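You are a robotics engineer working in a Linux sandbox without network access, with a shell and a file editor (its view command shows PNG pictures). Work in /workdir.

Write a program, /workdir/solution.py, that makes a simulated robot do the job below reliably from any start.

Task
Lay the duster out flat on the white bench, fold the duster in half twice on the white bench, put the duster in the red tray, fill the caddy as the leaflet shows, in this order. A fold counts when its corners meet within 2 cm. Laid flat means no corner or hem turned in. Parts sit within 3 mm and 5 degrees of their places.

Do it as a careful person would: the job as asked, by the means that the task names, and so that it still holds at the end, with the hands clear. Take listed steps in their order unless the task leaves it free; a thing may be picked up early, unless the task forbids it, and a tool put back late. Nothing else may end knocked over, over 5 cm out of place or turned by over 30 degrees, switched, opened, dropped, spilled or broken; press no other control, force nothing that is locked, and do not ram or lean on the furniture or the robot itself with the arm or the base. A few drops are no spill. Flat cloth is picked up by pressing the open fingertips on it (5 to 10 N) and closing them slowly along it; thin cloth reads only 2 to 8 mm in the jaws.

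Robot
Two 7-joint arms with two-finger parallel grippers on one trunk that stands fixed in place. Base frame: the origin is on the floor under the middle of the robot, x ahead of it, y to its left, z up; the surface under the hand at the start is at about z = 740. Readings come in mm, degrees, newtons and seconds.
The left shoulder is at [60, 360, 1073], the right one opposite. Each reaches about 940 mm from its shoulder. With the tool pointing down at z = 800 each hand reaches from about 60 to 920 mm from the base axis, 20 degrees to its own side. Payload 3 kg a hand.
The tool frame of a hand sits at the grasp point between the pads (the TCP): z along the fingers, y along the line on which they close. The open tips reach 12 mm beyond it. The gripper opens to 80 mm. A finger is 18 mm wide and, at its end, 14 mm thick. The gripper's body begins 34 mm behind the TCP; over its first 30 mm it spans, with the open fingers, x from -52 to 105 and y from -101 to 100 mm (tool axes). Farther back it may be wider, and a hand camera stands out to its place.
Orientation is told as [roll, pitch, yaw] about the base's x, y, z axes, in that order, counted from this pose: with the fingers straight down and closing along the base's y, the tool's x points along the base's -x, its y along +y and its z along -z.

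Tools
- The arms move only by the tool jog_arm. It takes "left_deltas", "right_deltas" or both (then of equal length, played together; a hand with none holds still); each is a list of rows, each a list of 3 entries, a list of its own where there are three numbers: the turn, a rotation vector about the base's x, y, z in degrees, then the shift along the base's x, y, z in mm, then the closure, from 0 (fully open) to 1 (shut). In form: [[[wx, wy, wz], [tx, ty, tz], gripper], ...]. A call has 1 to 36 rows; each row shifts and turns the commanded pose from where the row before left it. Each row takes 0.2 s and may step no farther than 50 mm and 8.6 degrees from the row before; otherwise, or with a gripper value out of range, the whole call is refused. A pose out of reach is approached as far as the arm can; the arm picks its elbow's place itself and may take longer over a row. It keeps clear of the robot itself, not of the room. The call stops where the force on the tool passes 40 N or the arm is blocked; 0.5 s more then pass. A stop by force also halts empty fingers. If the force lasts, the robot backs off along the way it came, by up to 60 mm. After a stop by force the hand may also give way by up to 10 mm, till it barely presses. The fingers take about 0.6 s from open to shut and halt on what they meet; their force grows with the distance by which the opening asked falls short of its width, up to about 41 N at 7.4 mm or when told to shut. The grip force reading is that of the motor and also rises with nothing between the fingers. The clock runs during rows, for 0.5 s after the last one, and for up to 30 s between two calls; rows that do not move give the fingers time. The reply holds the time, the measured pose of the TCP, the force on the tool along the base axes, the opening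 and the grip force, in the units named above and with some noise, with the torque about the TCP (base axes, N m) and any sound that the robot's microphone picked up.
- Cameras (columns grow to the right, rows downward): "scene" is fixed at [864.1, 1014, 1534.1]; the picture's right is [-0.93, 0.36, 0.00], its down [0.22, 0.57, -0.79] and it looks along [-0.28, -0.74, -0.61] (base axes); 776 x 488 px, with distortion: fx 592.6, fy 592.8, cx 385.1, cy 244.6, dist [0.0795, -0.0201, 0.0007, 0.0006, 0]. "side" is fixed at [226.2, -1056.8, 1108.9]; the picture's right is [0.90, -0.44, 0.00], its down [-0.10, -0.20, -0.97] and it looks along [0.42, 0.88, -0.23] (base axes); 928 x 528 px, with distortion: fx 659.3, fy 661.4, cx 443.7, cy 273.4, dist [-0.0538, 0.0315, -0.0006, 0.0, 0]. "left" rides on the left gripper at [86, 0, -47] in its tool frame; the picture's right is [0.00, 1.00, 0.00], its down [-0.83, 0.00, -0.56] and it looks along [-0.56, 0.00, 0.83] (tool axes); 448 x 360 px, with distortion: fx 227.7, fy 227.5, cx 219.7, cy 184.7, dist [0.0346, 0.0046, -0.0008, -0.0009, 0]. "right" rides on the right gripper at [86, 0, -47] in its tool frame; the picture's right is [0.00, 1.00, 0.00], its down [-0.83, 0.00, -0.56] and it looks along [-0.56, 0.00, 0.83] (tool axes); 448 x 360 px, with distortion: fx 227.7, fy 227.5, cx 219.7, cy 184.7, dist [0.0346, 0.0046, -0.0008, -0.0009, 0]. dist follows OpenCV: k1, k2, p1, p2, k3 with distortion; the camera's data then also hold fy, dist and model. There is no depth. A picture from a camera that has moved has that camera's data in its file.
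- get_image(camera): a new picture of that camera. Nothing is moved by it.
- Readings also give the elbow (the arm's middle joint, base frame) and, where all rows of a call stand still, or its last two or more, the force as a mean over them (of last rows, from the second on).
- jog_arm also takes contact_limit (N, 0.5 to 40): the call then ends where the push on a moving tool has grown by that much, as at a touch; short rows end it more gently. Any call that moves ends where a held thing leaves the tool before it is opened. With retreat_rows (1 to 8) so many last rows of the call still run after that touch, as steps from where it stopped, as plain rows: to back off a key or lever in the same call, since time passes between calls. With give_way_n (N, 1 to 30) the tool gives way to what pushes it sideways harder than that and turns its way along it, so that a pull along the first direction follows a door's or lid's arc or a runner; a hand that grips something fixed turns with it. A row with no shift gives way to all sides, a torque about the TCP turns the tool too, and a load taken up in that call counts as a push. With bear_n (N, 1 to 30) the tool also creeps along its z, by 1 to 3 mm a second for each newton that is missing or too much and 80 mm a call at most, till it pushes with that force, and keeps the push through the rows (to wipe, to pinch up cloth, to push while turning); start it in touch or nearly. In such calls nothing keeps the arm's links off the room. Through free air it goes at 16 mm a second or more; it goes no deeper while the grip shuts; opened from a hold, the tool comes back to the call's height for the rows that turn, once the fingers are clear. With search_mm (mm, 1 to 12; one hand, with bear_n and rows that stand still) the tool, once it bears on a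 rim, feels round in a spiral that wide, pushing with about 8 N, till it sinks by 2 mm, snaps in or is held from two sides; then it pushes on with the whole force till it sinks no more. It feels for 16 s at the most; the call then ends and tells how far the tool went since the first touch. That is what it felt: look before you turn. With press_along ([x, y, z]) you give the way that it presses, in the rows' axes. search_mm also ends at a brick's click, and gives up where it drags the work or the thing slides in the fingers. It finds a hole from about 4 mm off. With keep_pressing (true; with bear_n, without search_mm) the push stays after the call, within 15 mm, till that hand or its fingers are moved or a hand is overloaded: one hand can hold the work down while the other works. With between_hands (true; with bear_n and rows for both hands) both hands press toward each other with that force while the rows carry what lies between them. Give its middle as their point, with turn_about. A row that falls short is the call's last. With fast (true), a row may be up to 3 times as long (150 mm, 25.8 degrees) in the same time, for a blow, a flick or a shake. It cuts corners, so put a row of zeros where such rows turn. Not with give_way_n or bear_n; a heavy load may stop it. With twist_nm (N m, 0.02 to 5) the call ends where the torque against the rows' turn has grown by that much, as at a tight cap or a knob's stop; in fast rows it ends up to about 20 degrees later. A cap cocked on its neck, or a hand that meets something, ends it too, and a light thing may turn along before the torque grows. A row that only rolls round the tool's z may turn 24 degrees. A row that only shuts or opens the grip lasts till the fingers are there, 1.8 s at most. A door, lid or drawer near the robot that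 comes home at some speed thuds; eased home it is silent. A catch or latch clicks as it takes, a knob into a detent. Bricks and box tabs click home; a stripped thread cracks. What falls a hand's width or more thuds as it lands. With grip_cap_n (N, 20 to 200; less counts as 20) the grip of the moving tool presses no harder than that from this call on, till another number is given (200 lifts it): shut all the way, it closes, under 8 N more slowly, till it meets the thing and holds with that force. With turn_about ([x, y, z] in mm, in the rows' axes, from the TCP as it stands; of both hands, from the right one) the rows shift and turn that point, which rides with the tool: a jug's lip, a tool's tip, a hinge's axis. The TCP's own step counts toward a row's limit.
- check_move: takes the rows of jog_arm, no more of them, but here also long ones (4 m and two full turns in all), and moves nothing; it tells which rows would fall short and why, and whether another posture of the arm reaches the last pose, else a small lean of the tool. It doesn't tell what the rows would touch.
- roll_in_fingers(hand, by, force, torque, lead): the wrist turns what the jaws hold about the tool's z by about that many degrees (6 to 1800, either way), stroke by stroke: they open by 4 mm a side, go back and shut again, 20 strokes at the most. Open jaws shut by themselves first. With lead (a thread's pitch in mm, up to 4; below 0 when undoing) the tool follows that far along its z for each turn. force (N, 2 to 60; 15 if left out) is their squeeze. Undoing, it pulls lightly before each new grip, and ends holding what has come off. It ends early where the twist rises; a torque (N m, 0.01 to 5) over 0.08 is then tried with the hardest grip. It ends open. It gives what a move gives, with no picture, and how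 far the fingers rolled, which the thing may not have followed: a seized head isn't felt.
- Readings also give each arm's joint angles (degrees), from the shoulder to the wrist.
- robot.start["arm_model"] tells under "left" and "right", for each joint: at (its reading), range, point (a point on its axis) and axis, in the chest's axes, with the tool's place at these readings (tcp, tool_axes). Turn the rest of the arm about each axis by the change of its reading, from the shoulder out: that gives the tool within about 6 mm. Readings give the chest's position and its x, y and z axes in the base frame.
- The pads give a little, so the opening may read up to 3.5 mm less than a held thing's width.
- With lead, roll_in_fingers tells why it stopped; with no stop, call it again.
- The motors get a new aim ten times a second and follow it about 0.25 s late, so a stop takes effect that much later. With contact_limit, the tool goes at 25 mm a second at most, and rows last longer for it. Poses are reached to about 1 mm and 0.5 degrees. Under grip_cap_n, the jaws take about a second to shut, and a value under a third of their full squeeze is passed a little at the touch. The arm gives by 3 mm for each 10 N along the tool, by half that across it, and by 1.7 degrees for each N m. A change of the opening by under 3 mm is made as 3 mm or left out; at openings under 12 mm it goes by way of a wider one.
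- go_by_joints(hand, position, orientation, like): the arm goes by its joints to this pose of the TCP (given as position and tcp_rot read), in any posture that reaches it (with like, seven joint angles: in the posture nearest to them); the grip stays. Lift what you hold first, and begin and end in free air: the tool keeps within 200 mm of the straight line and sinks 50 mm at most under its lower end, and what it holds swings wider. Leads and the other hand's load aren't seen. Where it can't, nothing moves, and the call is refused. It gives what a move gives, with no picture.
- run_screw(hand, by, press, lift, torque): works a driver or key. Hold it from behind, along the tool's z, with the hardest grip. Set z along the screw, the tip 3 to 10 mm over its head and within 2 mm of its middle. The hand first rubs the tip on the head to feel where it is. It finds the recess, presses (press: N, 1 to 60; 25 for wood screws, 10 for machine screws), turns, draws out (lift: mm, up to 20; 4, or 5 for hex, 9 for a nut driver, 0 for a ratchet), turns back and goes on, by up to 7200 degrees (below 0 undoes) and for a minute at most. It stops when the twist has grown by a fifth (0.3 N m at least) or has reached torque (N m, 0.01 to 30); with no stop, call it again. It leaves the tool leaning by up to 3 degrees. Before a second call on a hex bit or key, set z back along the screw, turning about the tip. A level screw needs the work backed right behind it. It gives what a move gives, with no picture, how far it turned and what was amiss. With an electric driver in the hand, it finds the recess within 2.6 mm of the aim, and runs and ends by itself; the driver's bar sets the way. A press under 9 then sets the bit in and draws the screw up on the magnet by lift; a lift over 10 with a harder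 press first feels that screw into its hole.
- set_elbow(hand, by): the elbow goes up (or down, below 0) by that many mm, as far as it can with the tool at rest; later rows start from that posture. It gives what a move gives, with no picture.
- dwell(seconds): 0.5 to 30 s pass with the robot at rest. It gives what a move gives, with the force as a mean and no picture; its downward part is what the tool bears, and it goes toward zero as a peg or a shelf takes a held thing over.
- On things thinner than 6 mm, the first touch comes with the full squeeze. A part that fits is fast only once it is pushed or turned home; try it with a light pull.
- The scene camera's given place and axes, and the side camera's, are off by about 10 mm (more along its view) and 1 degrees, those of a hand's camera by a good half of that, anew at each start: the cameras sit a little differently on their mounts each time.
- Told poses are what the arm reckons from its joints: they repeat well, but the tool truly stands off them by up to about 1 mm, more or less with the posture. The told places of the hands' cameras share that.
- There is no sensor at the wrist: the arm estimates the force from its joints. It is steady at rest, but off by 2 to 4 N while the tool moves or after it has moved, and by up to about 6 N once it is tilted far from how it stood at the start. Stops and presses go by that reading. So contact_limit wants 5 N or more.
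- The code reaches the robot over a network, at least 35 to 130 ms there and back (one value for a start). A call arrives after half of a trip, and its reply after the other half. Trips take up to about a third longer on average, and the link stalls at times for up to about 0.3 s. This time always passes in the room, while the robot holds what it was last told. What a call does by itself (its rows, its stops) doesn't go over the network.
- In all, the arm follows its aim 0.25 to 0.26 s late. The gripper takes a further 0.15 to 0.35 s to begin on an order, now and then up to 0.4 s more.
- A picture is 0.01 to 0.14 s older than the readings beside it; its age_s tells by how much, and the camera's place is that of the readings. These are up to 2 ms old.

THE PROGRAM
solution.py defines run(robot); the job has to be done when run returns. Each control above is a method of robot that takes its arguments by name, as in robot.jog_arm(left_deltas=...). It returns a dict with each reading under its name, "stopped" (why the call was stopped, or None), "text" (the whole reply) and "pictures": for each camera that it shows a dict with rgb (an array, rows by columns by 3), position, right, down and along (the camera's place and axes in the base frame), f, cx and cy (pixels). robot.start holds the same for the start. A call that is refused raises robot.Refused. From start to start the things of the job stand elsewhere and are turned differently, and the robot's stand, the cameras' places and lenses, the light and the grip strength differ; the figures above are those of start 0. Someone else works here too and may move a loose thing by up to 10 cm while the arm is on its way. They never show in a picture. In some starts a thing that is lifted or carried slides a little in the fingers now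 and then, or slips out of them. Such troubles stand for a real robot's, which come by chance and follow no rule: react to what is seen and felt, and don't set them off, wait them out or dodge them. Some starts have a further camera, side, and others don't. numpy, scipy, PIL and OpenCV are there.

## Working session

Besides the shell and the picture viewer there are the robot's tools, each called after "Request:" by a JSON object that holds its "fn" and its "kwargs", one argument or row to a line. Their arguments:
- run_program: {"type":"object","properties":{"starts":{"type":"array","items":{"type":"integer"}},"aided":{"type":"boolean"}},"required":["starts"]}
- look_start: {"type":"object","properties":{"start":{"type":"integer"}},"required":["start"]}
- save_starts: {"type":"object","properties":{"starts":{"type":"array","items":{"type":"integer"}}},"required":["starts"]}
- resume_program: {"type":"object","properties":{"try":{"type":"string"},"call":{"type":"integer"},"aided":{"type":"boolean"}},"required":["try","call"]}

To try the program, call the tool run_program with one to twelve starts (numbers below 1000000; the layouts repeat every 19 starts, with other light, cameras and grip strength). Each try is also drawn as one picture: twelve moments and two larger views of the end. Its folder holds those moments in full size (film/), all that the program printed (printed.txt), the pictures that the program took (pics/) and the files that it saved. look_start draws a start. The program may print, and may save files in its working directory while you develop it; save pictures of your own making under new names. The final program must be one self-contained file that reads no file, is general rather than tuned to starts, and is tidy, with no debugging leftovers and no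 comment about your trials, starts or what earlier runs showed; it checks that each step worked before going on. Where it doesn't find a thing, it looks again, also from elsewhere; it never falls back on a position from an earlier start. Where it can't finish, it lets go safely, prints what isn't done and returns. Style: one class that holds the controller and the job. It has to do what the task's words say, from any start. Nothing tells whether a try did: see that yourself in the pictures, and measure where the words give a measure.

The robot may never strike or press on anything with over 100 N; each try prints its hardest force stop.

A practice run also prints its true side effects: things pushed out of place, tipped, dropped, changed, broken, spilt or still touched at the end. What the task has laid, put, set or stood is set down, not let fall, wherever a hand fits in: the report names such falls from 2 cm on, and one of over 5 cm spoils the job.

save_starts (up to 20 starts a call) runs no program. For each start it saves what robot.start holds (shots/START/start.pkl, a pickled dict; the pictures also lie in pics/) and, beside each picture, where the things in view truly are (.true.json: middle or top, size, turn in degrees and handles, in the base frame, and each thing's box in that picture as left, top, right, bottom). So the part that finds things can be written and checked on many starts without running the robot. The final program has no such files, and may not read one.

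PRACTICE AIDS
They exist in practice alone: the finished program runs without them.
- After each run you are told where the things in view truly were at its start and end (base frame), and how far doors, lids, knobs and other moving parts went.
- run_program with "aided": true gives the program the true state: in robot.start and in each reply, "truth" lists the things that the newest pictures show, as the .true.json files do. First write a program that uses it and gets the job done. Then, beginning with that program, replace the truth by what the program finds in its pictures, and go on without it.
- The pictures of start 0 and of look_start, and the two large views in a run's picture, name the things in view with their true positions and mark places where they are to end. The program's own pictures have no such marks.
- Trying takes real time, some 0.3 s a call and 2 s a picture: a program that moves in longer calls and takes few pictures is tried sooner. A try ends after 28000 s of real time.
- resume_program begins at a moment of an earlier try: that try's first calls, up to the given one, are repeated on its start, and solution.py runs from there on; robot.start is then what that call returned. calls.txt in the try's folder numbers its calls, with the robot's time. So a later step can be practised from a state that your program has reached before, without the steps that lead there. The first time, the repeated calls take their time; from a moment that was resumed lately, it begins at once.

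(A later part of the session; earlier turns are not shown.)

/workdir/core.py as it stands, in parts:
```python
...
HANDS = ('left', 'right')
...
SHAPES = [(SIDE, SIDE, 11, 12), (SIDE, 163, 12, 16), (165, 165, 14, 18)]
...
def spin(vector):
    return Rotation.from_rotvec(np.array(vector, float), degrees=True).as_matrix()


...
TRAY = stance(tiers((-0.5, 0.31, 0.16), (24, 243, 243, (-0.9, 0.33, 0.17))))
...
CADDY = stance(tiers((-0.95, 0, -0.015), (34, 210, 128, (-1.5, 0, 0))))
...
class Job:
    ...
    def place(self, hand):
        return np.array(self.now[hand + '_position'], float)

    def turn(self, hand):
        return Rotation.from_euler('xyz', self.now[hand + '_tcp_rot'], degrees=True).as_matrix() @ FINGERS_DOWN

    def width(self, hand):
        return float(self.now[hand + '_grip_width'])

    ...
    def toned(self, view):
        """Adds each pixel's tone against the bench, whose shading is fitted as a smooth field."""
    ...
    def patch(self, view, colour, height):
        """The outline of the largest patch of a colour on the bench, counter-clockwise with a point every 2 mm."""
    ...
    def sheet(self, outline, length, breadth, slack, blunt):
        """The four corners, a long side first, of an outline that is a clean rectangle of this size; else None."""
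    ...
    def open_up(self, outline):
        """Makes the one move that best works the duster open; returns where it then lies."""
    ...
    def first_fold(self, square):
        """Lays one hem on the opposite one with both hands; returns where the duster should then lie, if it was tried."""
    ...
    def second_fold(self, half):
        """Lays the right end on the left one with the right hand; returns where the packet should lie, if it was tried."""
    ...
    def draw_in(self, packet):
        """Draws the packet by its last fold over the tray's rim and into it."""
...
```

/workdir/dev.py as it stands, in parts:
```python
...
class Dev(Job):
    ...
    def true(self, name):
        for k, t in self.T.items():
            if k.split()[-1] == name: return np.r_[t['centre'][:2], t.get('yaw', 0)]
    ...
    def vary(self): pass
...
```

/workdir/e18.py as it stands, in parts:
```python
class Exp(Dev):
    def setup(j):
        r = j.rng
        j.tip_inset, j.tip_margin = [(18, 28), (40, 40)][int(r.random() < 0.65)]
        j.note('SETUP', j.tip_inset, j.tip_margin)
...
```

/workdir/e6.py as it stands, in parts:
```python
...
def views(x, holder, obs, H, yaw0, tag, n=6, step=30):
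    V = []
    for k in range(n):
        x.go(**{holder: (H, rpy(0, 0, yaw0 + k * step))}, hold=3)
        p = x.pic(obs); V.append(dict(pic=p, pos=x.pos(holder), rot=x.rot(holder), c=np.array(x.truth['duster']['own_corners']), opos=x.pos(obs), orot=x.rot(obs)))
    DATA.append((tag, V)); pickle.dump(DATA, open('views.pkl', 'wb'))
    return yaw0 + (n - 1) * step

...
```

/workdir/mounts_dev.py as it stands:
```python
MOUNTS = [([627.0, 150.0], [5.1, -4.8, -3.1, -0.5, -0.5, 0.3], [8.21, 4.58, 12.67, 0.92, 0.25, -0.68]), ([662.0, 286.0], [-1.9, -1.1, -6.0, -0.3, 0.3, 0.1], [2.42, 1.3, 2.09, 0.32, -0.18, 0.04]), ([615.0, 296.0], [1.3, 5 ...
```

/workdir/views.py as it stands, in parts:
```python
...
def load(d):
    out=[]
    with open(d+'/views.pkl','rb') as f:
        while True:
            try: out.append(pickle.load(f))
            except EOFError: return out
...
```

```bash
cd /workdir && cat src/c_see.py src/d_survey.py
```

```text
    # ---------------------------------------------------------------- cameras

    def picture(self, camera):
        shot = self.robot.get_image(camera=camera)['pictures'][camera]
        view = {'camera': camera, 'rgb': np.asarray(shot['rgb']), 'place': np.array(shot['position'], float),
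                'axes': np.column_stack([shot['right'], shot['down'], shot['along']]),
                'focal': np.array([shot['f'], shot.get('fy', shot['f'])]), 'centre': np.array([shot['cx'], shot['cy']]),
                'dist': np.array(shot.get('dist', np.zeros(5)), float)}
        return self.toned(view)

    def toned(self, view):
        """Adds each pixel's tone against the bench, whose shading is fitted as a smooth field."""
        soft = cv2.GaussianBlur(view['rgb'].astype(np.float32), (0, 0), 0.7) + 4
        rows, columns = np.indices(soft.shape[:2])
        x, y = columns / soft.shape[1] - 0.5, rows / soft.shape[0] - 0.5
        terms = np.stack([np.ones_like(x), x, y, x * x, x * y, y * y], -1)
        u, v = columns[:CLEAR_ROWS:6, ::6].ravel(), rows[:CLEAR_ROWS:6, ::6].ravel()
        ground, light, basis = self.on_level(view, np.column_stack([u, v]), BENCH), np.log(soft[v, u]), terms[v, u]
        grey = np.ptp(light, axis=1) < 0.3
        likely = grey & (ground[:, 0] > 250) & (ground[:, 0] < 950) & (np.abs(ground[:, 1]) < 620)
        likely = likely if likely.sum() > 50 else np.ones_like(grey)
        keep = likely & (light.mean(1) > np.percentile(light[likely].mean(1), 75) - 0.25)
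        for _ in range(3):
            field = np.linalg.solve(basis[keep].T @ basis[keep] + np.diag([1e-6] + [0.3] * 5), basis[keep].T @ light[keep])
            keep = likely & (np.abs(light - basis @ field).max(1) < 0.15)
        red, green, blue = np.moveaxis(soft / np.exp(terms @ field), -1, 0)
        total = red + green + blue
        tones = np.stack([np.log(total / 3), (red - green) / total, ((red + green) / 2 - blue) / total], -1)
        return dict(view, soft=soft, tones=tones.astype(np.float32))

    def lens(self, view, mount=None):
        """The camera's place and axes, corrected by what is known of its mount."""
        mount = self.mount[view['camera']] if mount is None else mount
        return view['place'] + view['axes'] @ mount[:3], view['axes'] @ spin(mount[3:])

    def project(self, view, points, mount=None):
        place, axes = self.lens(view, mount)
        local = (np.asarray(points, float) - place) @ axes
        depth = np.maximum(local[..., 2], 1e-3)
        x, y = np.clip(local[..., 0] / depth, -3, 3), np.clip(local[..., 1] / depth, -3, 3)
        k1, k2, p1, p2, k3 = view['dist']
        r2 = np.minimum(x * x + y * y, 2.5)
        radial = 1 + r2 * (k1 + r2 * (k2 + r2 * k3))
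        return np.stack([x * radial + 2 * p1 * x * y + p2 * (r2 + 2 * x * x),
                         y * radial + p1 * (r2 + 2 * y * y) + 2 * p2 * x * y], -1) * view['focal'] + view['centre']

    def on_level(self, view, pixels, z):
        """Where the lines of sight through these pixels meet the level z."""
        (fx, fy), (cx, cy) = view['focal'], view['centre']
        flat = cv2.undistortPoints(np.asarray(pixels, float).reshape(-1, 1, 2), np.array([[fx, 0, cx], [0, fy, cy], [0, 0, 1]]), view['dist'])
        place, axes = self.lens(view)
        lines = np.column_stack([flat[:, 0], np.ones(len(flat))]) @ axes.T
        return place + lines * ((z - place[2]) / np.minimum(lines[:, 2], -1e-3))[:, None]

    def tones_at(self, view, points):
        """The tones seen at these points, and which of them lie in the picture clear of the fingers."""
        u, v = np.moveaxis(np.rint(self.project(view, points)).astype(int), -1, 0)
        seen = (u >= 0) & (u < view['rgb'].shape[1]) & (v >= 0) & (v < CLEAR_ROWS)
        return view['tones'][v * seen, u * seen], seen

    @staticmethod
    def aim(target, out, distance, slant=0.0):
        """The hand pose whose camera sees `target` clear of the fingers, from `slant` degrees toward `out`."""
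        turn = facing(out, slant - 24)
        toward = spin(slant * np.cross(UP, unit(at(out, 0)))) @ UP
        return target + toward * distance - turn @ CAMERA, turn

    # ---------------------------------------------------------------- finding things

    @staticmethod
    def yellow(view):
        """For each pixel, the share of it that is duster."""
        red, green, blue = np.moveaxis(cv2.GaussianBlur(view['rgb'].astype(np.float32), (0, 0), 0.8), -1, 0)
        chroma = np.minimum(red, green) - blue
        sure = (chroma > 0.17 * (red + green + blue) + 6) & (green > 0.68 * red) & (green < 1.15 * red)
        sure = cv2.erode(sure.astype(np.uint8), np.ones((3, 3), np.uint8)).astype(np.float32)
        weight = cv2.blur(sure, (9, 9))
        level = cv2.blur(chroma * sure, (9, 9)) / np.maximum(weight, 1e-4)
        return np.where(weight > 0.02, np.maximum(np.clip(chroma / np.maximum(level, 1), 0, 1), sure), 0).astype(np.float32)

    @staticmethod
    def red(view):
        return view['tones'][..., 1] * 2.5

    def patch(self, view, colour, height):
        """The outline of the largest patch of a colour on the bench, counter-clockwise with a point every 2 mm."""
        fine = cv2.resize(colour(view), None, fx=3, fy=3, interpolation=cv2.INTER_CUBIC)
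        best, most, (low, high) = None, 7000.0, self.bench_area(0)
        for contour in cv2.findContours((fine > 0.5).astype(np.uint8), cv2.RETR_EXTERNAL, cv2.CHAIN_APPROX_NONE)[0]:
            if len(contour) > 200:
                points = self.on_level(view, (contour[:, 0] - 1.0) / 3, BENCH + height)[:, :2]
                size = cv2.contourArea(points.astype(np.float32))
                if size > most and np.all((low < points.mean(0)) & (points.mean(0) < high)):
                    best, most = points, size
        return None if best is None else evenly(np.mean([np.roll(best, k, 0) for k in range(-3, 4)], 0), 2.0)

    def likeness(self, views, marks, poses):
        """How well the marks match the pictures at each of these poses, from 0 to 1."""
        cos, sin = np.cos(np.radians(poses[:, 2:])), np.sin(np.radians(poses[:, 2:]))
        points, normals = (np.stack([cos * m[:, 0] - sin * m[:, 1], sin * m[:, 0] + cos * m[:, 1], 0 * cos + m[:, 2]], -1) for m in (marks, marks[:, 3:]))
        points += np.column_stack([poses[:, :2], np.full(len(poses), BENCH)])[:, None]
        colour = np.hypot(marks[:, 7], marks[:, 8])
        spread = np.column_stack([0.07 + 0.28 * np.abs(marks[:, 6]) + colour, 0.016 + 0.27 * np.abs(marks[:, 7:9])])
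        weight = np.maximum(marks[:, 9], 0) * (1 + 30 * colour)
        total, cover = 0.0, 0.15 * len(views)
        for view in views:
            tones, seen = self.tones_at(view, points)
            match = np.exp(-0.5 * (((tones - marks[:, 6:9]) / spread) ** 2).sum(-1)) * seen
            front = (normals * unit(self.lens(view)[0] - points)).sum(-1)
            own = weight * np.maximum(front - 0.15, 0)
            ring = (marks[:, 9] < 0) & (front < 0.15)
            share = (own * seen).sum(1) / (own.sum(1) + 1e-9)
            total = total + (own * match).sum(1) / (own.sum(1) + 1e-9) - 0.8 * share * (ring * match).sum(1) / (ring.sum(1) + 1e-9)
            cover = cover + share
        return total / cover

    def search(self, views, thing, low, high, step, taken=None):
        """The best pose of a thing in a region, away from the points `taken`, with its likeness."""
        cells = np.stack(np.meshgrid(np.arange(low[0], high[0], step), np.arange(low[1], high[1], step), [thing['yaws'][len(thing['yaws']) // 2]]), -1).reshape(-1, 3)
        if taken is not None:
            cells = cells[cKDTree(taken[:, :2]).query(cells[:, :2], distance_upper_bound=20)[0] > 16]
        if not len(cells):
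            return np.r_[low[:2], 0], 0.0
        cells = cells[np.argsort(-self.likeness(views, thing['key'], cells))[:250 if step < 10 else 700]]
        poses = np.array([(x, y, yaw) for x, y, _ in cells for yaw in thing['yaws']], float)
        turning = len(thing['yaws']) > 1
        moves = np.array([(x, y, yaw) for x in (-step, 0, step) for y in (-step, 0, step) for yaw in ((-12, 0, 12) if turning else (0,))])
        for scale in (0.5, 0.3, 0.15):
            poses = (poses[np.argsort(-self.likeness(views, thing['marks'], poses))[:6], None] + moves * scale).reshape(-1, 3)
        scores = self.likeness(views, thing['marks'], poses)
        return poses[np.argmax(scores)], scores.max()

    def edges(self, view, thing, pose, reach):
        """Points on the thing's rim as seen, their outward directions, and the brightness steps found next to them."""
        hull = thing['hull']
        pixels = self.project(view, posed(hull, pose))
        ring = cv2.convexHull(pixels.astype(np.float32), returnPoints=False)[:, 0]
        points, normals = [], []
        for a, b in zip(ring, np.roll(ring, -1)):
            step = pixels[b] - pixels[a]
            count = int(np.clip(np.linalg.norm(step) / 3, 1, 60))
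            trim = 0.06 if count > 4 else 0.0
            points += [hull[a] + (hull[b] - hull[a]) * (trim + (1 - 2 * trim) * (k + 0.5) / count) for k in range(count)]
            normals += [unit([step[1], -step[0]])] * count
        points, normals = np.array(points), np.array(normals)
        spots = self.project(view, posed(points, pose))
        offsets = np.arange(-reach - 1, reach + 1.1, 0.5)
        probes = (spots[:, None] + normals[:, None] * offsets[:, None]).astype(np.float32)
        colours = cv2.remap(view['soft'], probes[..., 0], probes[..., 1], cv2.INTER_LINEAR)
        slope = (colours[:, 4:] - colours[:, :-4]).sum(2)
        marks = thing['marks'][thing['marks'][:, 9] > 0]
        if marks[0, 6] > 0:
            slope *= np.where(points[:, 2] > thing['height'] - 1, -1, 1)[:, None] if thing['upright'] else 1
        peak = np.clip(np.argmax(slope * np.exp(-(offsets[2:-2] / reach) ** 2 / 2), 1), 1, slope.shape[1] - 2)
        before, top, after = (slope[np.arange(len(peak)), peak + k] for k in (-1, 0, 1))
        shift = offsets[2 + peak] + 0.25 * np.clip((after - before) / np.maximum(2 * top - before - after, 1e-3), -2, 2)
        keep = (top > 22) & (spots > 3).all(1) & (spots[:, 0] < view['rgb'].shape[1] - 4) & (spots[:, 1] < CLEAR_ROWS + 8)
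        return points[keep], normals[keep], (spots + normals * shift[:, None])[keep]

    def settle(self, views, thing, pose, reaches=(5, 3, 2), hand=None):
        """Fits the thing's rim to the pictures, and a hand's camera mount with it; also tells each view's agreement."""
        values = np.r_[pose, 0.0, self.mount[hand] if hand else []]
        for reach in reaches:
            found = [self.edges(view, thing, values[:3], reach) for view in views]

            def misfits(x):
                return [((self.project(view, posed(points, x), x[4:] if hand else None) - steps) * normals).sum(1) + x[3]
                        for view, (points, normals, steps) in zip(views, found)]

            def misfit(x):
                return np.concatenate(misfits(x) + [(x[:3] - pose) * 0.01, x[3:4] * 2, x[4:] * np.array([0.04] * 3 + [0.5] * 3)[:len(x) - 4]])

            values = least_squares(misfit, values, loss='cauchy', f_scale=reach / 5).x
            if hand:
                self.mount[hand] = values[4:]
        return values[:3], np.array([np.mean(np.abs(m) < 0.8) if len(m) > 8 else np.nan for m in misfits(values)])

    def label_side(self, views, pose):
        """The caddy's pose, turned so that its dark pockets lie where they should."""
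        rims = np.array([at(POCKETS[name], RIM) + ray(a) * PARTS[name]['girth'] * 0.42
                         for name in PARTS if PARTS[name]['round'] for a in range(0, 360, 20)])

        def lightness(candidate):
            return np.mean(np.concatenate([tones[seen, 0] for tones, seen in (self.tones_at(v, posed(rims, candidate)) for v in views)]))

        return min((pose, pose + [0, 0, 180]), key=lightness)

    def bench_edge(self, views, start, way):
        """How far the bench's top reaches from `start` along `way`."""
        runs = np.arange(0.0, 500.0, 4.0)
        points = at(start, BENCH) + runs[:, None, None] * way + np.linspace(-110, 110, 12)[:, None] * np.cross(UP, way)
        dark, count = 0, 0
        for view in views:
            tones, seen = self.tones_at(view, points)
            dark = dark + (seen & (tones[..., 0] < -0.4) & (np.abs(tones[..., 2]) < 0.06) & (tones[..., 1] < 0.06)).sum(1)
            count = count + seen.sum(1)
        ends = np.flatnonzero((dark > 0.55 * count) | (count == 0))
        return runs[ends[0] if len(ends) else -1] - 10


    # ---------------------------------------------------------------- the survey

    def look(self, **aims):
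        """Takes each named hand to its (target, side, distance, slant) and returns the hands' pictures in turn."""
        self.move({h: [self.risen(h, 980), self.aim(at(spot, BENCH), ray(out), distance, slant) + (0.0,)]
                   for h, (spot, out, distance, slant) in aims.items()}, rest=1)
        return [self.picture(h) for h in aims]

    def bench_area(self, margin):
        """The lowest and highest x and y on the bench, less a margin; generous while its edges aren't known."""
        if self.right_edge is None:
            return (300, -650), (960, 650)
        low = np.array([self.near_edge, self.right_edge])
        return low + margin, low + (BENCH_DEPTH - margin, BENCH_WIDTH - margin)

    def hunt_caddy(self, views):
        """The caddy's rough pose, from these pictures or from further ones."""
        latest = views
        for spot in ((520, 300), (620, 100), (620, 480), (450, 480), (450, 50), None):
            pose, score = self.search(latest, CADDY, *self.bench_area(60), 16)
            self.note('hunt', pose.round(), round(score, 2))
            if score > 0.38:
                return pose
            if spot is not None:
                latest = [self.look(left=(spot, out, 520, 10))[0] for out in (180, 120)]
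                views += latest
        raise GiveUp('the caddy was not found')

    def part_stations(self):
        x = self.near_edge + 150
        return [((x, 140), 130, 400, 15), ((x, 440), 200, 400, 15), ((x + 70, 280), 180, 500, 0)]

    def caddy_stations(self, caddy):
        return [(caddy, 260, 340, 10), (caddy - 80 * AHEAD, 90, 390, 20), (caddy, 10, 370, 0)]

    def fit_caddy(self, views, pose, hand=None):
        pose = self.search(views, CADDY, pose - 40, pose + 41, 10)[0]
        pose, agreement = self.settle(views, CADDY, pose, (12, 6, 3, 2), hand)
        self.things['caddy'] = CADDY, self.label_side(views, pose)
        self.note('caddy', pose.round(1), agreement.round(2), self.mount['left'].round(1))

    def survey(self):
        """Finds everything on the bench and works out how the hands' cameras truly sit."""
        self.move({h: self.risen(h, 1100) for h in HANDS})
        left, _ = self.look(left=((520, 280), 180, 500, 0), right=((540, -330), 180, 500, 0))
        tray, right = self.see_tray((540, -330), 500.0)
        left, right = [left], [right]

        def look_on(*stations):
            for pair in zip(*stations):
                for views, view in zip((left, right), self.look(**dict(zip(HANDS, pair)))):
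                    views.append(view)

        self.near_edge = tray[0] - self.bench_edge(right, tray, -AHEAD)
        look_on(self.part_stations(), [(tray - 170 * ACROSS, 180, 420, 0), (tray + 210 * ACROSS, 180, 440, 0)])
        self.right_edge = tray[1] - self.bench_edge(right, tray, -ACROSS)
        caddy = self.hunt_caddy(left)
        look_on(self.caddy_stations(caddy), [(tray, 180, 300, 0), (tray + 40 * ACROSS, 330, 400, 5), (tray, 270, 330, 10)])
        self.fit_caddy(left, caddy, 'left')
        tray, agreement = self.settle(right, TRAY, tray, (12, 6, 3, 2), 'right')
        self.things['tray'] = TRAY, tray
        self.near_edge = tray[0] - self.bench_edge(right, tray, -AHEAD)
        self.right_edge = tray[1] - self.bench_edge(right, tray, -ACROSS)
        self.note('tray', tray.round(1), agreement.round(2), self.mount['right'].round(1), 'edges', round(self.near_edge), round(self.right_edge))
        pose, score = self.search(left, LEAFLET, (self.near_edge + 300, -150), (self.near_edge + BENCH_DEPTH, 600), 8)
        if score > 0.3:
            self.things['leaflet'] = LEAFLET, pose
        heap = self.patch(right[2], self.yellow, 2.0)
        heap = self.see_duster(np.array([self.near_edge + 250, 0, 0])) if heap is None else heap
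        self.find_parts(left, list(PARTS), heap)
        return heap

    def blanked(self, view, heap):
        """The picture with the heaped duster painted over, since its colour is near the brush's."""
        bulk = np.vstack([heap[::8] + BENCH * UP, heap[::8] * 0.8 + heap.mean(0) * 0.2 + (BENCH + 55) * UP])
        cover = cv2.convexHull(self.project(view, bulk).astype(np.int32))
        return dict(view, tones=cv2.fillConvexPoly(view['tones'].copy(), cover, (0, 0, 0)))

    def find_parts(self, views, names, heap=None):
        """Finds these parts, the clearest first; one that is faint or may have fallen is looked at from close by."""
        for name in names:
            self.things.pop(name, None)

        def best(name, pictures):
            if name == 'brush' and heap is not None:
                pictures = [self.blanked(view, heap) for view in pictures]
            low, high = self.bench_area(8)
            return max(((thing,) + self.search(pictures, thing, low + (0, 300), high - (150, 0), 6, self.skins())
                        for thing in [UPRIGHT[name]] + LYING[name] * (self.misses[name] > 0)), key=lambda find: find[2])

        found = {name: best(name, views) for name in names}
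        for name in sorted(names, key=lambda n: -found[n][2]):
            thing, pose, score = found[name]
            if np.linalg.norm(self.skins()[:, :2] - pose[:2], axis=1).min() < 14:
                thing, pose, score = best(name, views)
            seen = views
            for spot in [pose] + [(self.near_edge + x, y) for x, y in ((150, 140), (150, 440), (200, -100))]:
                if score > 0.3 and (seen is not views or not self.misses[name]):
                    break
                seen = [self.look(left=(spot, out, 330, 22))[0] for out in (150, 260)]
                thing, pose, score = best(name, seen)
            self.note('part', name, thing['upright'], pose.round(), round(found[name][2], 2), round(score, 2), self.probe(name, pose))
            if score > 0.25:
                self.things[name] = thing, self.settle(seen, thing, pose)[0]

    # ---------------------------------------------------------------- the tray

    def see_tray(self, near=None, distance=400.0):
        """Looks down on the tray, from elsewhere too if it isn't at `near`; returns its pose and the picture."""
        near = self.things['tray'][1] if near is None else near
        others = [(560, -330), (820, -450), (560, -50), (450, -480)]
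        for tries in range(8):
            view = self.look(right=(near, 180, distance, np.clip((near[0] - 620) / 9, 0, 36)))[0]
            outline = self.patch(view, self.red, TRAY['height'])
            if outline is None:
                near, distance = others[tries % len(others)], 500.0
                continue
            near, sides, yaw = cv2.minAreaRect(outline[:, :2].astype(np.float32))
            self.note('see_tray', np.round(near), np.round(sides), round(yaw))
            if np.abs(np.subtract(sides, TRAY['girth'])).max() < 28:
                pose = self.settle([view], TRAY, np.r_[near, wrap(yaw, 90)], (8, 4, 2))[0]
                self.things['tray'] = TRAY, pose
                self.note('tray', pose.round(1), self.probe('tray', pose))
                return pose, view
            distance = 500.0
        raise GiveUp('the red tray was not found')

    def slide_tray(self, goal):
        """Takes the tray by its rim and slides it to `goal`, in stages if no one hold reaches."""
        for _ in range(6):
            tray = self.see_tray()[0]
            if gap(tray, goal) < 16:
                return
            holds = []
            for side in range(0, 360, 90):
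                outward = ray(tray[2] + side)
                place = at(tray, BENCH + 21) + outward * 121
                turn = facing(self.out_for('right', place, outward))
                for share in np.arange(1, 0.2, -0.1):
                    travel = at(goal[:2] - tray[:2], 0) * share
                    if all(300 < gap(p, SHOULDER['right']) < 778 for p in (place, place + travel)):
                        holds.append((share + 0.2 * abs(unit(travel) @ outward), place, turn, travel))
                        break
            for _, place, turn, travel in sorted(holds, key=lambda hold: -hold[0]):
                down = [(at(place, 900), turn, 0.72), (at(place, BENCH + 46),)]
                along = [(place + travel + UP,)]
                if not self.reachable({'right': down + along}):
                    continue
                if self.move({'right': down}) and self.move({'right': (place,)}, 6, contact_limit=8):
                    self.jaws({'right': 0})
                    if 1.5 < self.width('right') < 9:
                        self.tray_home = tray if self.tray_home is None else self.tray_home
                        self.move({'right': along}, 30)
                        self.things['tray'] = TRAY, tray + at(self.place('right') - place, 0)
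                    self.jaws({'right': 20})
                self.shift({'right': 60 * UP})
                break
        raise GiveUp('the tray could not be slid to its place')
```

```bash
cd /workdir && cat src/e_shape.py src/h_main.py dev.py e18.py mk.sh
```

```text
    # ---------------------------------------------------------------- the duster's shape

    def see_duster(self, near, distance=470.0, height=2.0):
        """Looks down on the duster, from elsewhere too if it isn't at `near`, and returns its outline."""
        self.move({h: self.risen(h, 900) for h in HANDS})
        for hand in HANDS:
            self.unwind(hand)
        others = [np.array([self.near_edge + x, y, 0]) for x, y in ((200, -300), (250, -20), (350, -400), (250, -150))]
        for tries in range(7):
            self.move({'left': REST['left'] + (0.0,), 'right': self.aim(at(near, BENCH), -AHEAD, distance) + (0.0,)}, rest=1)
            outline = self.patch(self.picture('right'), self.yellow, height)
            if outline is None:
                near, distance = others[tries % len(others)], 520.0
                continue
            low, high = outline.min(0), outline.max(0)
            if tries > 3 or (max(near[0] - low[0], high[0] - near[0]) < 0.52 * distance and gap((low + high) / 2, near) < 130):
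                return outline
            near, distance = np.clip((low + high) / 2, (420, -520, 0), (720, 40, 0)), max(distance, high[0] - low[0] + 40)
        raise GiveUp('the duster was not found on the bench')

    @staticmethod
    def spread(outline):
        """The share of the duster's full area that an outline covers."""
        return cv2.contourArea(outline[:, :2].astype(np.float32)) / SIDE ** 2

    @staticmethod
    def depth_in(outline, point):
        return cv2.pointPolygonTest(outline[:, :2].astype(np.float32), (float(point[0]), float(point[1])), True)

    @staticmethod
    def straight(outline, index, way, limit, slack):
        """How far the outline runs straight from a point, in which direction and through where."""
        points = outline[(index + way * np.arange(3, int(limit / 2) + 1)) % len(outline)]
        count = 12
        while count < len(points):
            along = unit(points[count] - points[0])
            if np.abs(np.cross(points[:count] - points[0], along)[:, 2]).max() > slack:
                break
            count += 1
        count = max(12, count - 3)
        along = np.linalg.svd(points[:count] - points[:count].mean(0), full_matrices=False)[2][0]
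        return 2.0 * (count + 2), along * np.sign(along @ (points[count - 1] - points[0])), points[:count].mean(0)

    def corners(self, outline):
        """The outline's pointed places, each with its two edges."""
        back, on = np.roll(outline, 12, 0) - outline, np.roll(outline, -12, 0) - outline
        opening = np.degrees(np.arctan2(np.cross(on, back)[:, 2], (on * back).sum(1))) % 360
        found = []
        for index in np.flatnonzero(opening < 135):
            if opening[index] > opening[(index + np.arange(-10, 11)) % len(outline)].min():
                continue
            (run0, edge0, mean0), (run1, edge1, mean1) = (self.straight(outline, index, way, 110, 5) for way in (-1, 1))
            angle = (heading(edge0) - heading(edge1)) % 360
            tip = outline[index]
            if 30 < angle < 140:
                cross = mean0 + edge0 * np.cross(mean1 - mean0, edge1)[2] / np.cross(edge0, edge1)[2]
                tip = cross if gap(cross, tip) < 9 else tip
            found.append({'index': index, 'tip': tip, 'back': edge0, 'on': edge1, 'angle': angle, 'run': min(run0, run1),
                          'blunt': gap(tip, outline[index])})
        return found

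    def sheet(self, outline, length, breadth, slack, blunt):
        """The four corners, a long side first, of an outline that is a clean rectangle of this size; else None."""
        box = np.column_stack([cv2.boxPoints(cv2.minAreaRect(outline[:, :2].astype(np.float32))), np.zeros(4)])
        box = box if np.cross(box[1] - box[0], box[2] - box[1])[2] > 0 else box[::-1]
        for _ in range(2):
            lines = []
            for a, b in zip(box, np.roll(box, -1, 0)):
                run, off = (outline - a) @ unit(b - a), np.cross(unit(b - a), outline - a)[:, 2]
                points = outline[(run > 12) & (run < gap(a, b) - 12) & (np.abs(off) < 25)]
                if len(points) < 20:
                    return None
                lines.append((points.mean(0), np.linalg.svd(points - points.mean(0), full_matrices=False)[2][0]))
            box = np.array([m + e * np.cross(n - m, f)[2] / np.cross(e, f)[2] for (m, e), (n, f) in zip(lines[-1:] + lines[:-1], lines)])
        box = box if gap(box[0], box[1]) > gap(box[1], box[2]) else np.roll(box, 1, 0)
        sides = np.linalg.norm(box - np.roll(box, -1, 0), axis=1)
        stray = max(abs(self.depth_in(box, point)) for point in outline)
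        cut = max(np.linalg.norm(outline - corner, axis=1).min() for corner in box)
        self.note('sheet', box[:, :2].round().astype(int).tolist(), sides.round(), 'stray %.1f cut %.1f' % (stray, cut))
        return box if np.abs(sides - [length, breadth] * 2).max() < slack and stray < slack and cut < blunt else None

    # ---------------------------------------------------------------- the job

    def put_duster_away(self, near):
        """Clears room on the bench by sliding the tray aside, then flattens, folds and stows the duster."""
        self.parking = np.array([min(self.near_edge + BENCH_DEPTH - 123, 955), self.right_edge + 147, 0])
        standing = self.skins('tray', 'leaflet')
        self.zone = np.array([min(max(self.near_edge + 185, 520), self.parking[0] - 318),
                              np.clip(standing[:, 1].min() - 285, self.right_edge + 330, -220), 0])
        self.note('zone', self.zone.round(), 'parking', self.parking.round())
        self.move({'left': REST['left']})
        for _ in range(8):
            for _ in range(4):
                if self.tray_home is None or gap(self.things['tray'][1], self.parking) < 40:
                    break
                outline = self.see_duster(near)
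                if np.abs(outline - at(self.things['tray'][1], 0)).max(1).min() > 130:
                    break
                self.draw_out(outline, None)
            self.slide_tray(self.parking)
            if self.stow(self.fold_duster(near)):
                return
            near = self.zone
        raise GiveUp('the duster is not folded and in the tray')

    def stand_clear(self):
        """Sets down whatever a hand still holds and takes both hands up and away."""
        for hand in HANDS:
            if self.holds(hand):
                self.move({hand: (at(self.place(hand), TOUCH + 10),)}, 5, contact_limit=6)
                self.jaws({hand: min(80, self.width(hand) + 30)})
            self.move({hand: self.risen(hand, 980)})
        self.move({h: REST[h] + (0.0,) for h in HANDS})

    def work(self):
        steps = ['lay the duster flat, fold it twice and put it in the tray', 'fill the caddy']
        try:
            heap = self.survey()
            try:
                self.put_duster_away(heap.mean(0))
                steps.pop(0)
            finally:
                if self.tray_home is not None:
                    self.slide_tray(self.tray_home)
            self.fill_caddy()
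            print('The job is done.')
        except (GiveUp, self.robot.Refused) as reason:
            print('Not done: %s (%s).' % ('; '.join(steps), reason))
        self.stand_clear()


import time, pickle, json, traceback
class TimeUp(Exception): pass
class Spy:
    def __init__(s, robot): s.r = robot; s.start = robot.start; s.Refused = robot.Refused; s.truth = {}; s.n = 0; s.take(robot.start); s.t0 = time.time(); s.limit = 1e9
    def take(s, rep):
        for t in rep.get('truth', []) or []: s.truth[t['name'] + ('_top' if 'top' in t else '')] = t
        return rep
    def __getattr__(s, k):
        def f(**kw):
            if time.time() - s.t0 > s.limit: raise TimeUp()
            s.n += 1
            return s.take(getattr(s.r, k)(**kw))
        return f
class Dev(Job):
    push, margin, first_inset, tip_inset, tip_margin, rise, flank = 8.0, 35, 5, 40, 38, 7, False
    fold_margin, fold_way, short, share, tilt, sweep, gape = 35, 1, (25, 20), 0.5, 0.0, 8.0, 36.0
    arc = ((0.12, 55), (0.32, 102), (0.5, 116), (0.68, 102), (0.86, 56), (0.97, 22), (1, 9))
    stow_route, slack = ((190, 820), (90, 815), (20, 795), (0, 774)), 4
    def adopt(j):
        j.robot.get_image(camera='scene'); T = j.T
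        B = T['white bench_top']['top']; j.near_edge, j.right_edge = B[0] - 340, B[1] - 590
        j.things['tray'] = TRAY, np.array([min(j.near_edge + 557, 955), j.right_edge + 147, 0]); j.things['caddy'] = CADDY, j.true('caddy')
        j.tray_home = np.array([B[0] - 150, B[1] - 325, 0])
        for k in PARTS:
            if j.true(k) is not None: j.things[k] = UPRIGHT[k], j.true(k)
        key = min(MOUNTS, key=lambda m: gap(m[0], j.true('caddy')))
        j.mount = {h: np.array(m) for h, m in zip(HANDS, key[1:])}
        j.parking = j.things['tray'][1].copy()
        j.zone = np.array([min(max(j.near_edge + 185, 520), min(j.near_edge + 557, 955) - 318), np.clip(j.skins('tray')[:, 1].min() - 285, j.right_edge + 330, -220), 0])
    last = None
    def laid(self, kind, ends): pass
    def __init__(self, robot):
        self.t0 = time.time(); self.shots = []
        super().__init__(Spy(robot)); self.T = self.robot.truth
        self.rng = np.random.default_rng(int(self.place('left').sum() * 10 + self.place('right').sum() * 7))
    def note(self, *a):
        if a:
            with open('log.txt', 'a') as f: print('[%3d %5.1f|%4.0f]' % (self.robot.n, self.now['time'], time.time() - self.t0), *a, file=f)
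    def picture(self, cam):
        w = super().picture(cam); v = {k: x for k, x in w.items() if k not in ('soft', 'tones')}
        v['truth'] = json.loads(json.dumps(self.T)); v['n'] = self.robot.n; v['mount'] = self.mount[cam].copy()
        v['last'] = self.last; v['tcp'] = self.place(cam); v['turn'] = self.turn(cam); v['width'] = self.width(cam)
        with open('views.pkl', 'ab') as f: pickle.dump(v, f)
        return w
    def true(self, name):
        for k, t in self.T.items():
            if k.split()[-1] == name: return np.r_[t['centre'][:2], t.get('yaw', 0)]
    def probe(self, a=None, b=None, c=None):
        if not self.T: return ''
        if isinstance(a, str) and a == 'pocket': return 'pocket err %s' % (posed(at(POCKETS[b], 0), c) - posed(at(POCKETS[b], 0), self.true('caddy')))[:2].round(1)
        if isinstance(a, str):
            if self.true(a) is None: return ''
            e = b - self.true(a); e[2] = wrap(e[2], 90 if a == 'tray' else 180); return 'err %s' % e.round(1)
        c = np.array(self.T['duster']['own_corners'], float)
        if a is None: return 'spread %.0f %s' % (max(np.linalg.norm(p - q) for p in c for q in c), (c - c.mean(0)).round().astype(int).tolist())
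        k = np.argsort(c @ a); c = c[k]
        return [((p - q if p[2] > q[2] else q - p) @ np.column_stack([np.cross(a, UP), a, UP])).round().tolist() for p, q in (c[:2], c[2:])]
    def see_duster(self, *a, **k):
        o = super().see_duster(*a, **k); d = self.T.get('duster')
        if d: self.note('TRUE', np.array(d['own_corners'], int).tolist(), 'top', d['top_z'], 'open', d['lies_open'])
        self.vary()
        return o
    def vary(self): pass
    def survey(self):
        heap = super().survey()
        if self.T:
            B = self.T['white bench_top']['top']
            self.note('SURVEY edges', round(self.near_edge - B[0] + 340), round(self.right_edge - B[1] + 590), {k: (p - self.true(k))[:2].round(1).tolist() for k, (_, p) in self.things.items() if k != 'leaflet' and self.true(k) is not None})
        return heap
def guarded(j, limit, f):
    j.robot.limit = limit
    try: f()
    except (GiveUp, TimeUp) as e: j.note('END', repr(e))
    except Exception: j.note('CRASH', traceback.format_exc())
    else: j.note('END ok')

class Exp(Dev):
    def setup(j):
        r = j.rng
        j.tip_inset, j.tip_margin = [(18, 28), (40, 40)][int(r.random() < 0.65)]
        j.note('SETUP', j.tip_inset, j.tip_margin)
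    def vary(j):
        r = j.rng
        if j.fumbles: return
        j.flank = bool(r.random() < 0.45)
        j.margin, j.fold_margin = int(r.choice([13, 35, 55])), int(r.choice([13, 35, 55]))
        j.first_inset = int(r.choice([4, 8]))
        j.rise = int(r.choice([7, 7, 20]))
        j.fold_way = int(r.choice([1, -1]))
        j.tilt = float(r.choice([0, 15]))
        j.high = bool(r.random() < 0.35)
        j.arc = Dev.arc[:-2] + ((0.97, 33), (1, 22)) if j.high else Dev.arc
        j.short = (25 + 8 * j.high, 20 + 8 * j.high)
    def laid(j, kind, ends):
        j.note('LAID', kind, 'rise', j.rise, 'flank', j.flank, round(gap(j.place('left'), j.place('right'))), {h: j.width(h) for h in HANDS})
    def fold(j, spots, goals):
        j.note('FOLDING', len(spots), 'tilt', j.tilt, 'high', j.high, {h: g[:2].round().tolist() for h, g in goals.items()})
        return super().fold(spots, goals)
    def stow(j, near):
        j.count += 1
        if j.count == 3:
            ok = super().stow(near)
            j.note('STOWED', ok)
        return False
def run(robot):
    j = Exp(robot); j.setup(); j.count = 0
    guarded(j, 3400, lambda: j.put_duster_away(j.survey().mean(0)))
#!/bin/sh
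cat src/[a-h]_*.py > core.py; cat core.py mounts_dev.py dev.py "$1" > solution.py; python3 -m py_compile solution.py
```

```bash
cd /workdir && cat > t14.py <<'EOF'
import pickle, glob, numpy as np, traceback
exec(open('core.py').read()); exec(open('mounts_dev.py').read()); exec(open('dev.py').read()); exec(open('e18.py').read())
st = pickle.load(open('shots/0/start.pkl','rb'))
class Fake:
    Refused = ValueError
    def __init__(s): s.start = dict(st); s.now = dict(st); s.now['stopped']=None; s.now['text']=''
    def check_move(s, **k): return {'text': 'ok'}
    def jog_arm(s, **k):
        n = dict(s.now)
        for h in HANDS:
            for w, t, g in k.get(h + '_deltas', []):
                assert np.linalg.norm(t) <= 50.01 and np.linalg.norm(w) <= 8.61 and 0 <= g <= 1, (w, t, g)
                n[h+'_position'] = (np.array(n[h+'_position']) + t).tolist()
                R = spin(w) @ Rotation.from_euler('xyz', n[h+'_tcp_rot'], degrees=True).as_matrix()
                n[h+'_tcp_rot'] = Rotation.from_matrix(R).as_euler('xyz', degrees=True).tolist()
                n[h+'_grip_width'] = max(2.1, 80 * (1 - g))
        s.now = n; return n
def load(p):
    out = []
    with open(p, 'rb') as f:
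        while True:
            try: out.append(pickle.load(f))
            except EOFError: return out
cnt = {}
for d in sorted(glob.glob('runs/020_start*'))[:12:2]:
    vs = [v for v in load(d + '/views.pkl') if v['camera'] == 'right'][7:]
    j = Exp(Fake()); j.setup(); j.count = 0
    logs = []
    j.note = lambda *a: logs.append(a) if a else None
    T = vs[0]['truth']; j.T.update(T); B = T['white bench_top']['top']; j.near_edge, j.right_edge = B[0] - 340, B[1] - 590
    j.things['tray'] = TRAY, np.array([min(j.near_edge + 557, 955), j.right_edge + 147, 0]); j.things['caddy'] = CADDY, j.true('caddy')
    j.parking = j.things['tray'][1].copy()
    j.zone = np.array([min(max(j.near_edge + 185, 520), min(j.near_edge + 557, 955) - 318), -220, 0])
    for v in vs:
        j.mount['right'] = v['mount']
        o = j.patch(j.toned(v), j.yellow, 2.0)
        if o is None: continue
        j.vary(); j.fumbles = 0
        try:
            j.open_up(o)
            s = j.sheet(o, *SHAPES[0])
            if s is not None: j.first_fold(s)
            s = j.sheet(o, *SHAPES[1])
            if s is not None: j.second_fold(s)
            s = j.sheet(o, *SHAPES[2])
            if s is not None: j.draw_in(s)
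        except Exception: traceback.print_exc()
    print(d, ' '.join((a[1] if a[0]=='DO' else a[0]) for a in logs if a[0] in ('DO','draw_out','fold1','fold2')))
EOF
python3 t14.py; rm -f log.txt views.pkl
```

```text
runs/020_start40 draw_out draw_out ends draw_out ends hem hem hem hem hem hem hem hem hem hem hem hem hem hem hem hem hem hem hem hem hem hem hem hem hem fold1 edge fold2
runs/020_start42 draw_out draw_out ends draw_out ends ends edge edge draw_out draw_out ends edge edge hem hem hem hem hem hem hem hem hem hem hem hem hem hem hem hem
runs/020_start44 draw_out draw_out ends draw_out ends draw_out draw_out ends draw_out ends edge edge draw_out draw_out draw_out ends draw_out draw_out ends edge ends draw_out ends
runs/020_start46 draw_out draw_out ends draw_out ends hem hem hem hem hem hem hem fold1 edge fold2 draw_out draw_out draw_out draw_out draw_out draw_out draw_out draw_out draw_out draw_out draw_out ends draw_out ends edge draw_out draw_out ends ends edge draw_out
runs/020_start48 draw_out draw_out ends edge edge hem hem hem hem fold1 fold1 fold1 hem hem hem hem fold1 hem hem hem hem hem hem hem hem hem hem hem hem edge hem hem hem
runs/020_start55 draw_out draw_out ends draw_out ends edge hem hem hem hem hem hem hem edge hem hem hem hem hem edge hem edge hem edge hem hem edge hem fold1 fold1 fold1 hem edge hem edge draw_out
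```

```bash
cd /workdir && ./mk.sh e18.py
```

```text
(no output)
```

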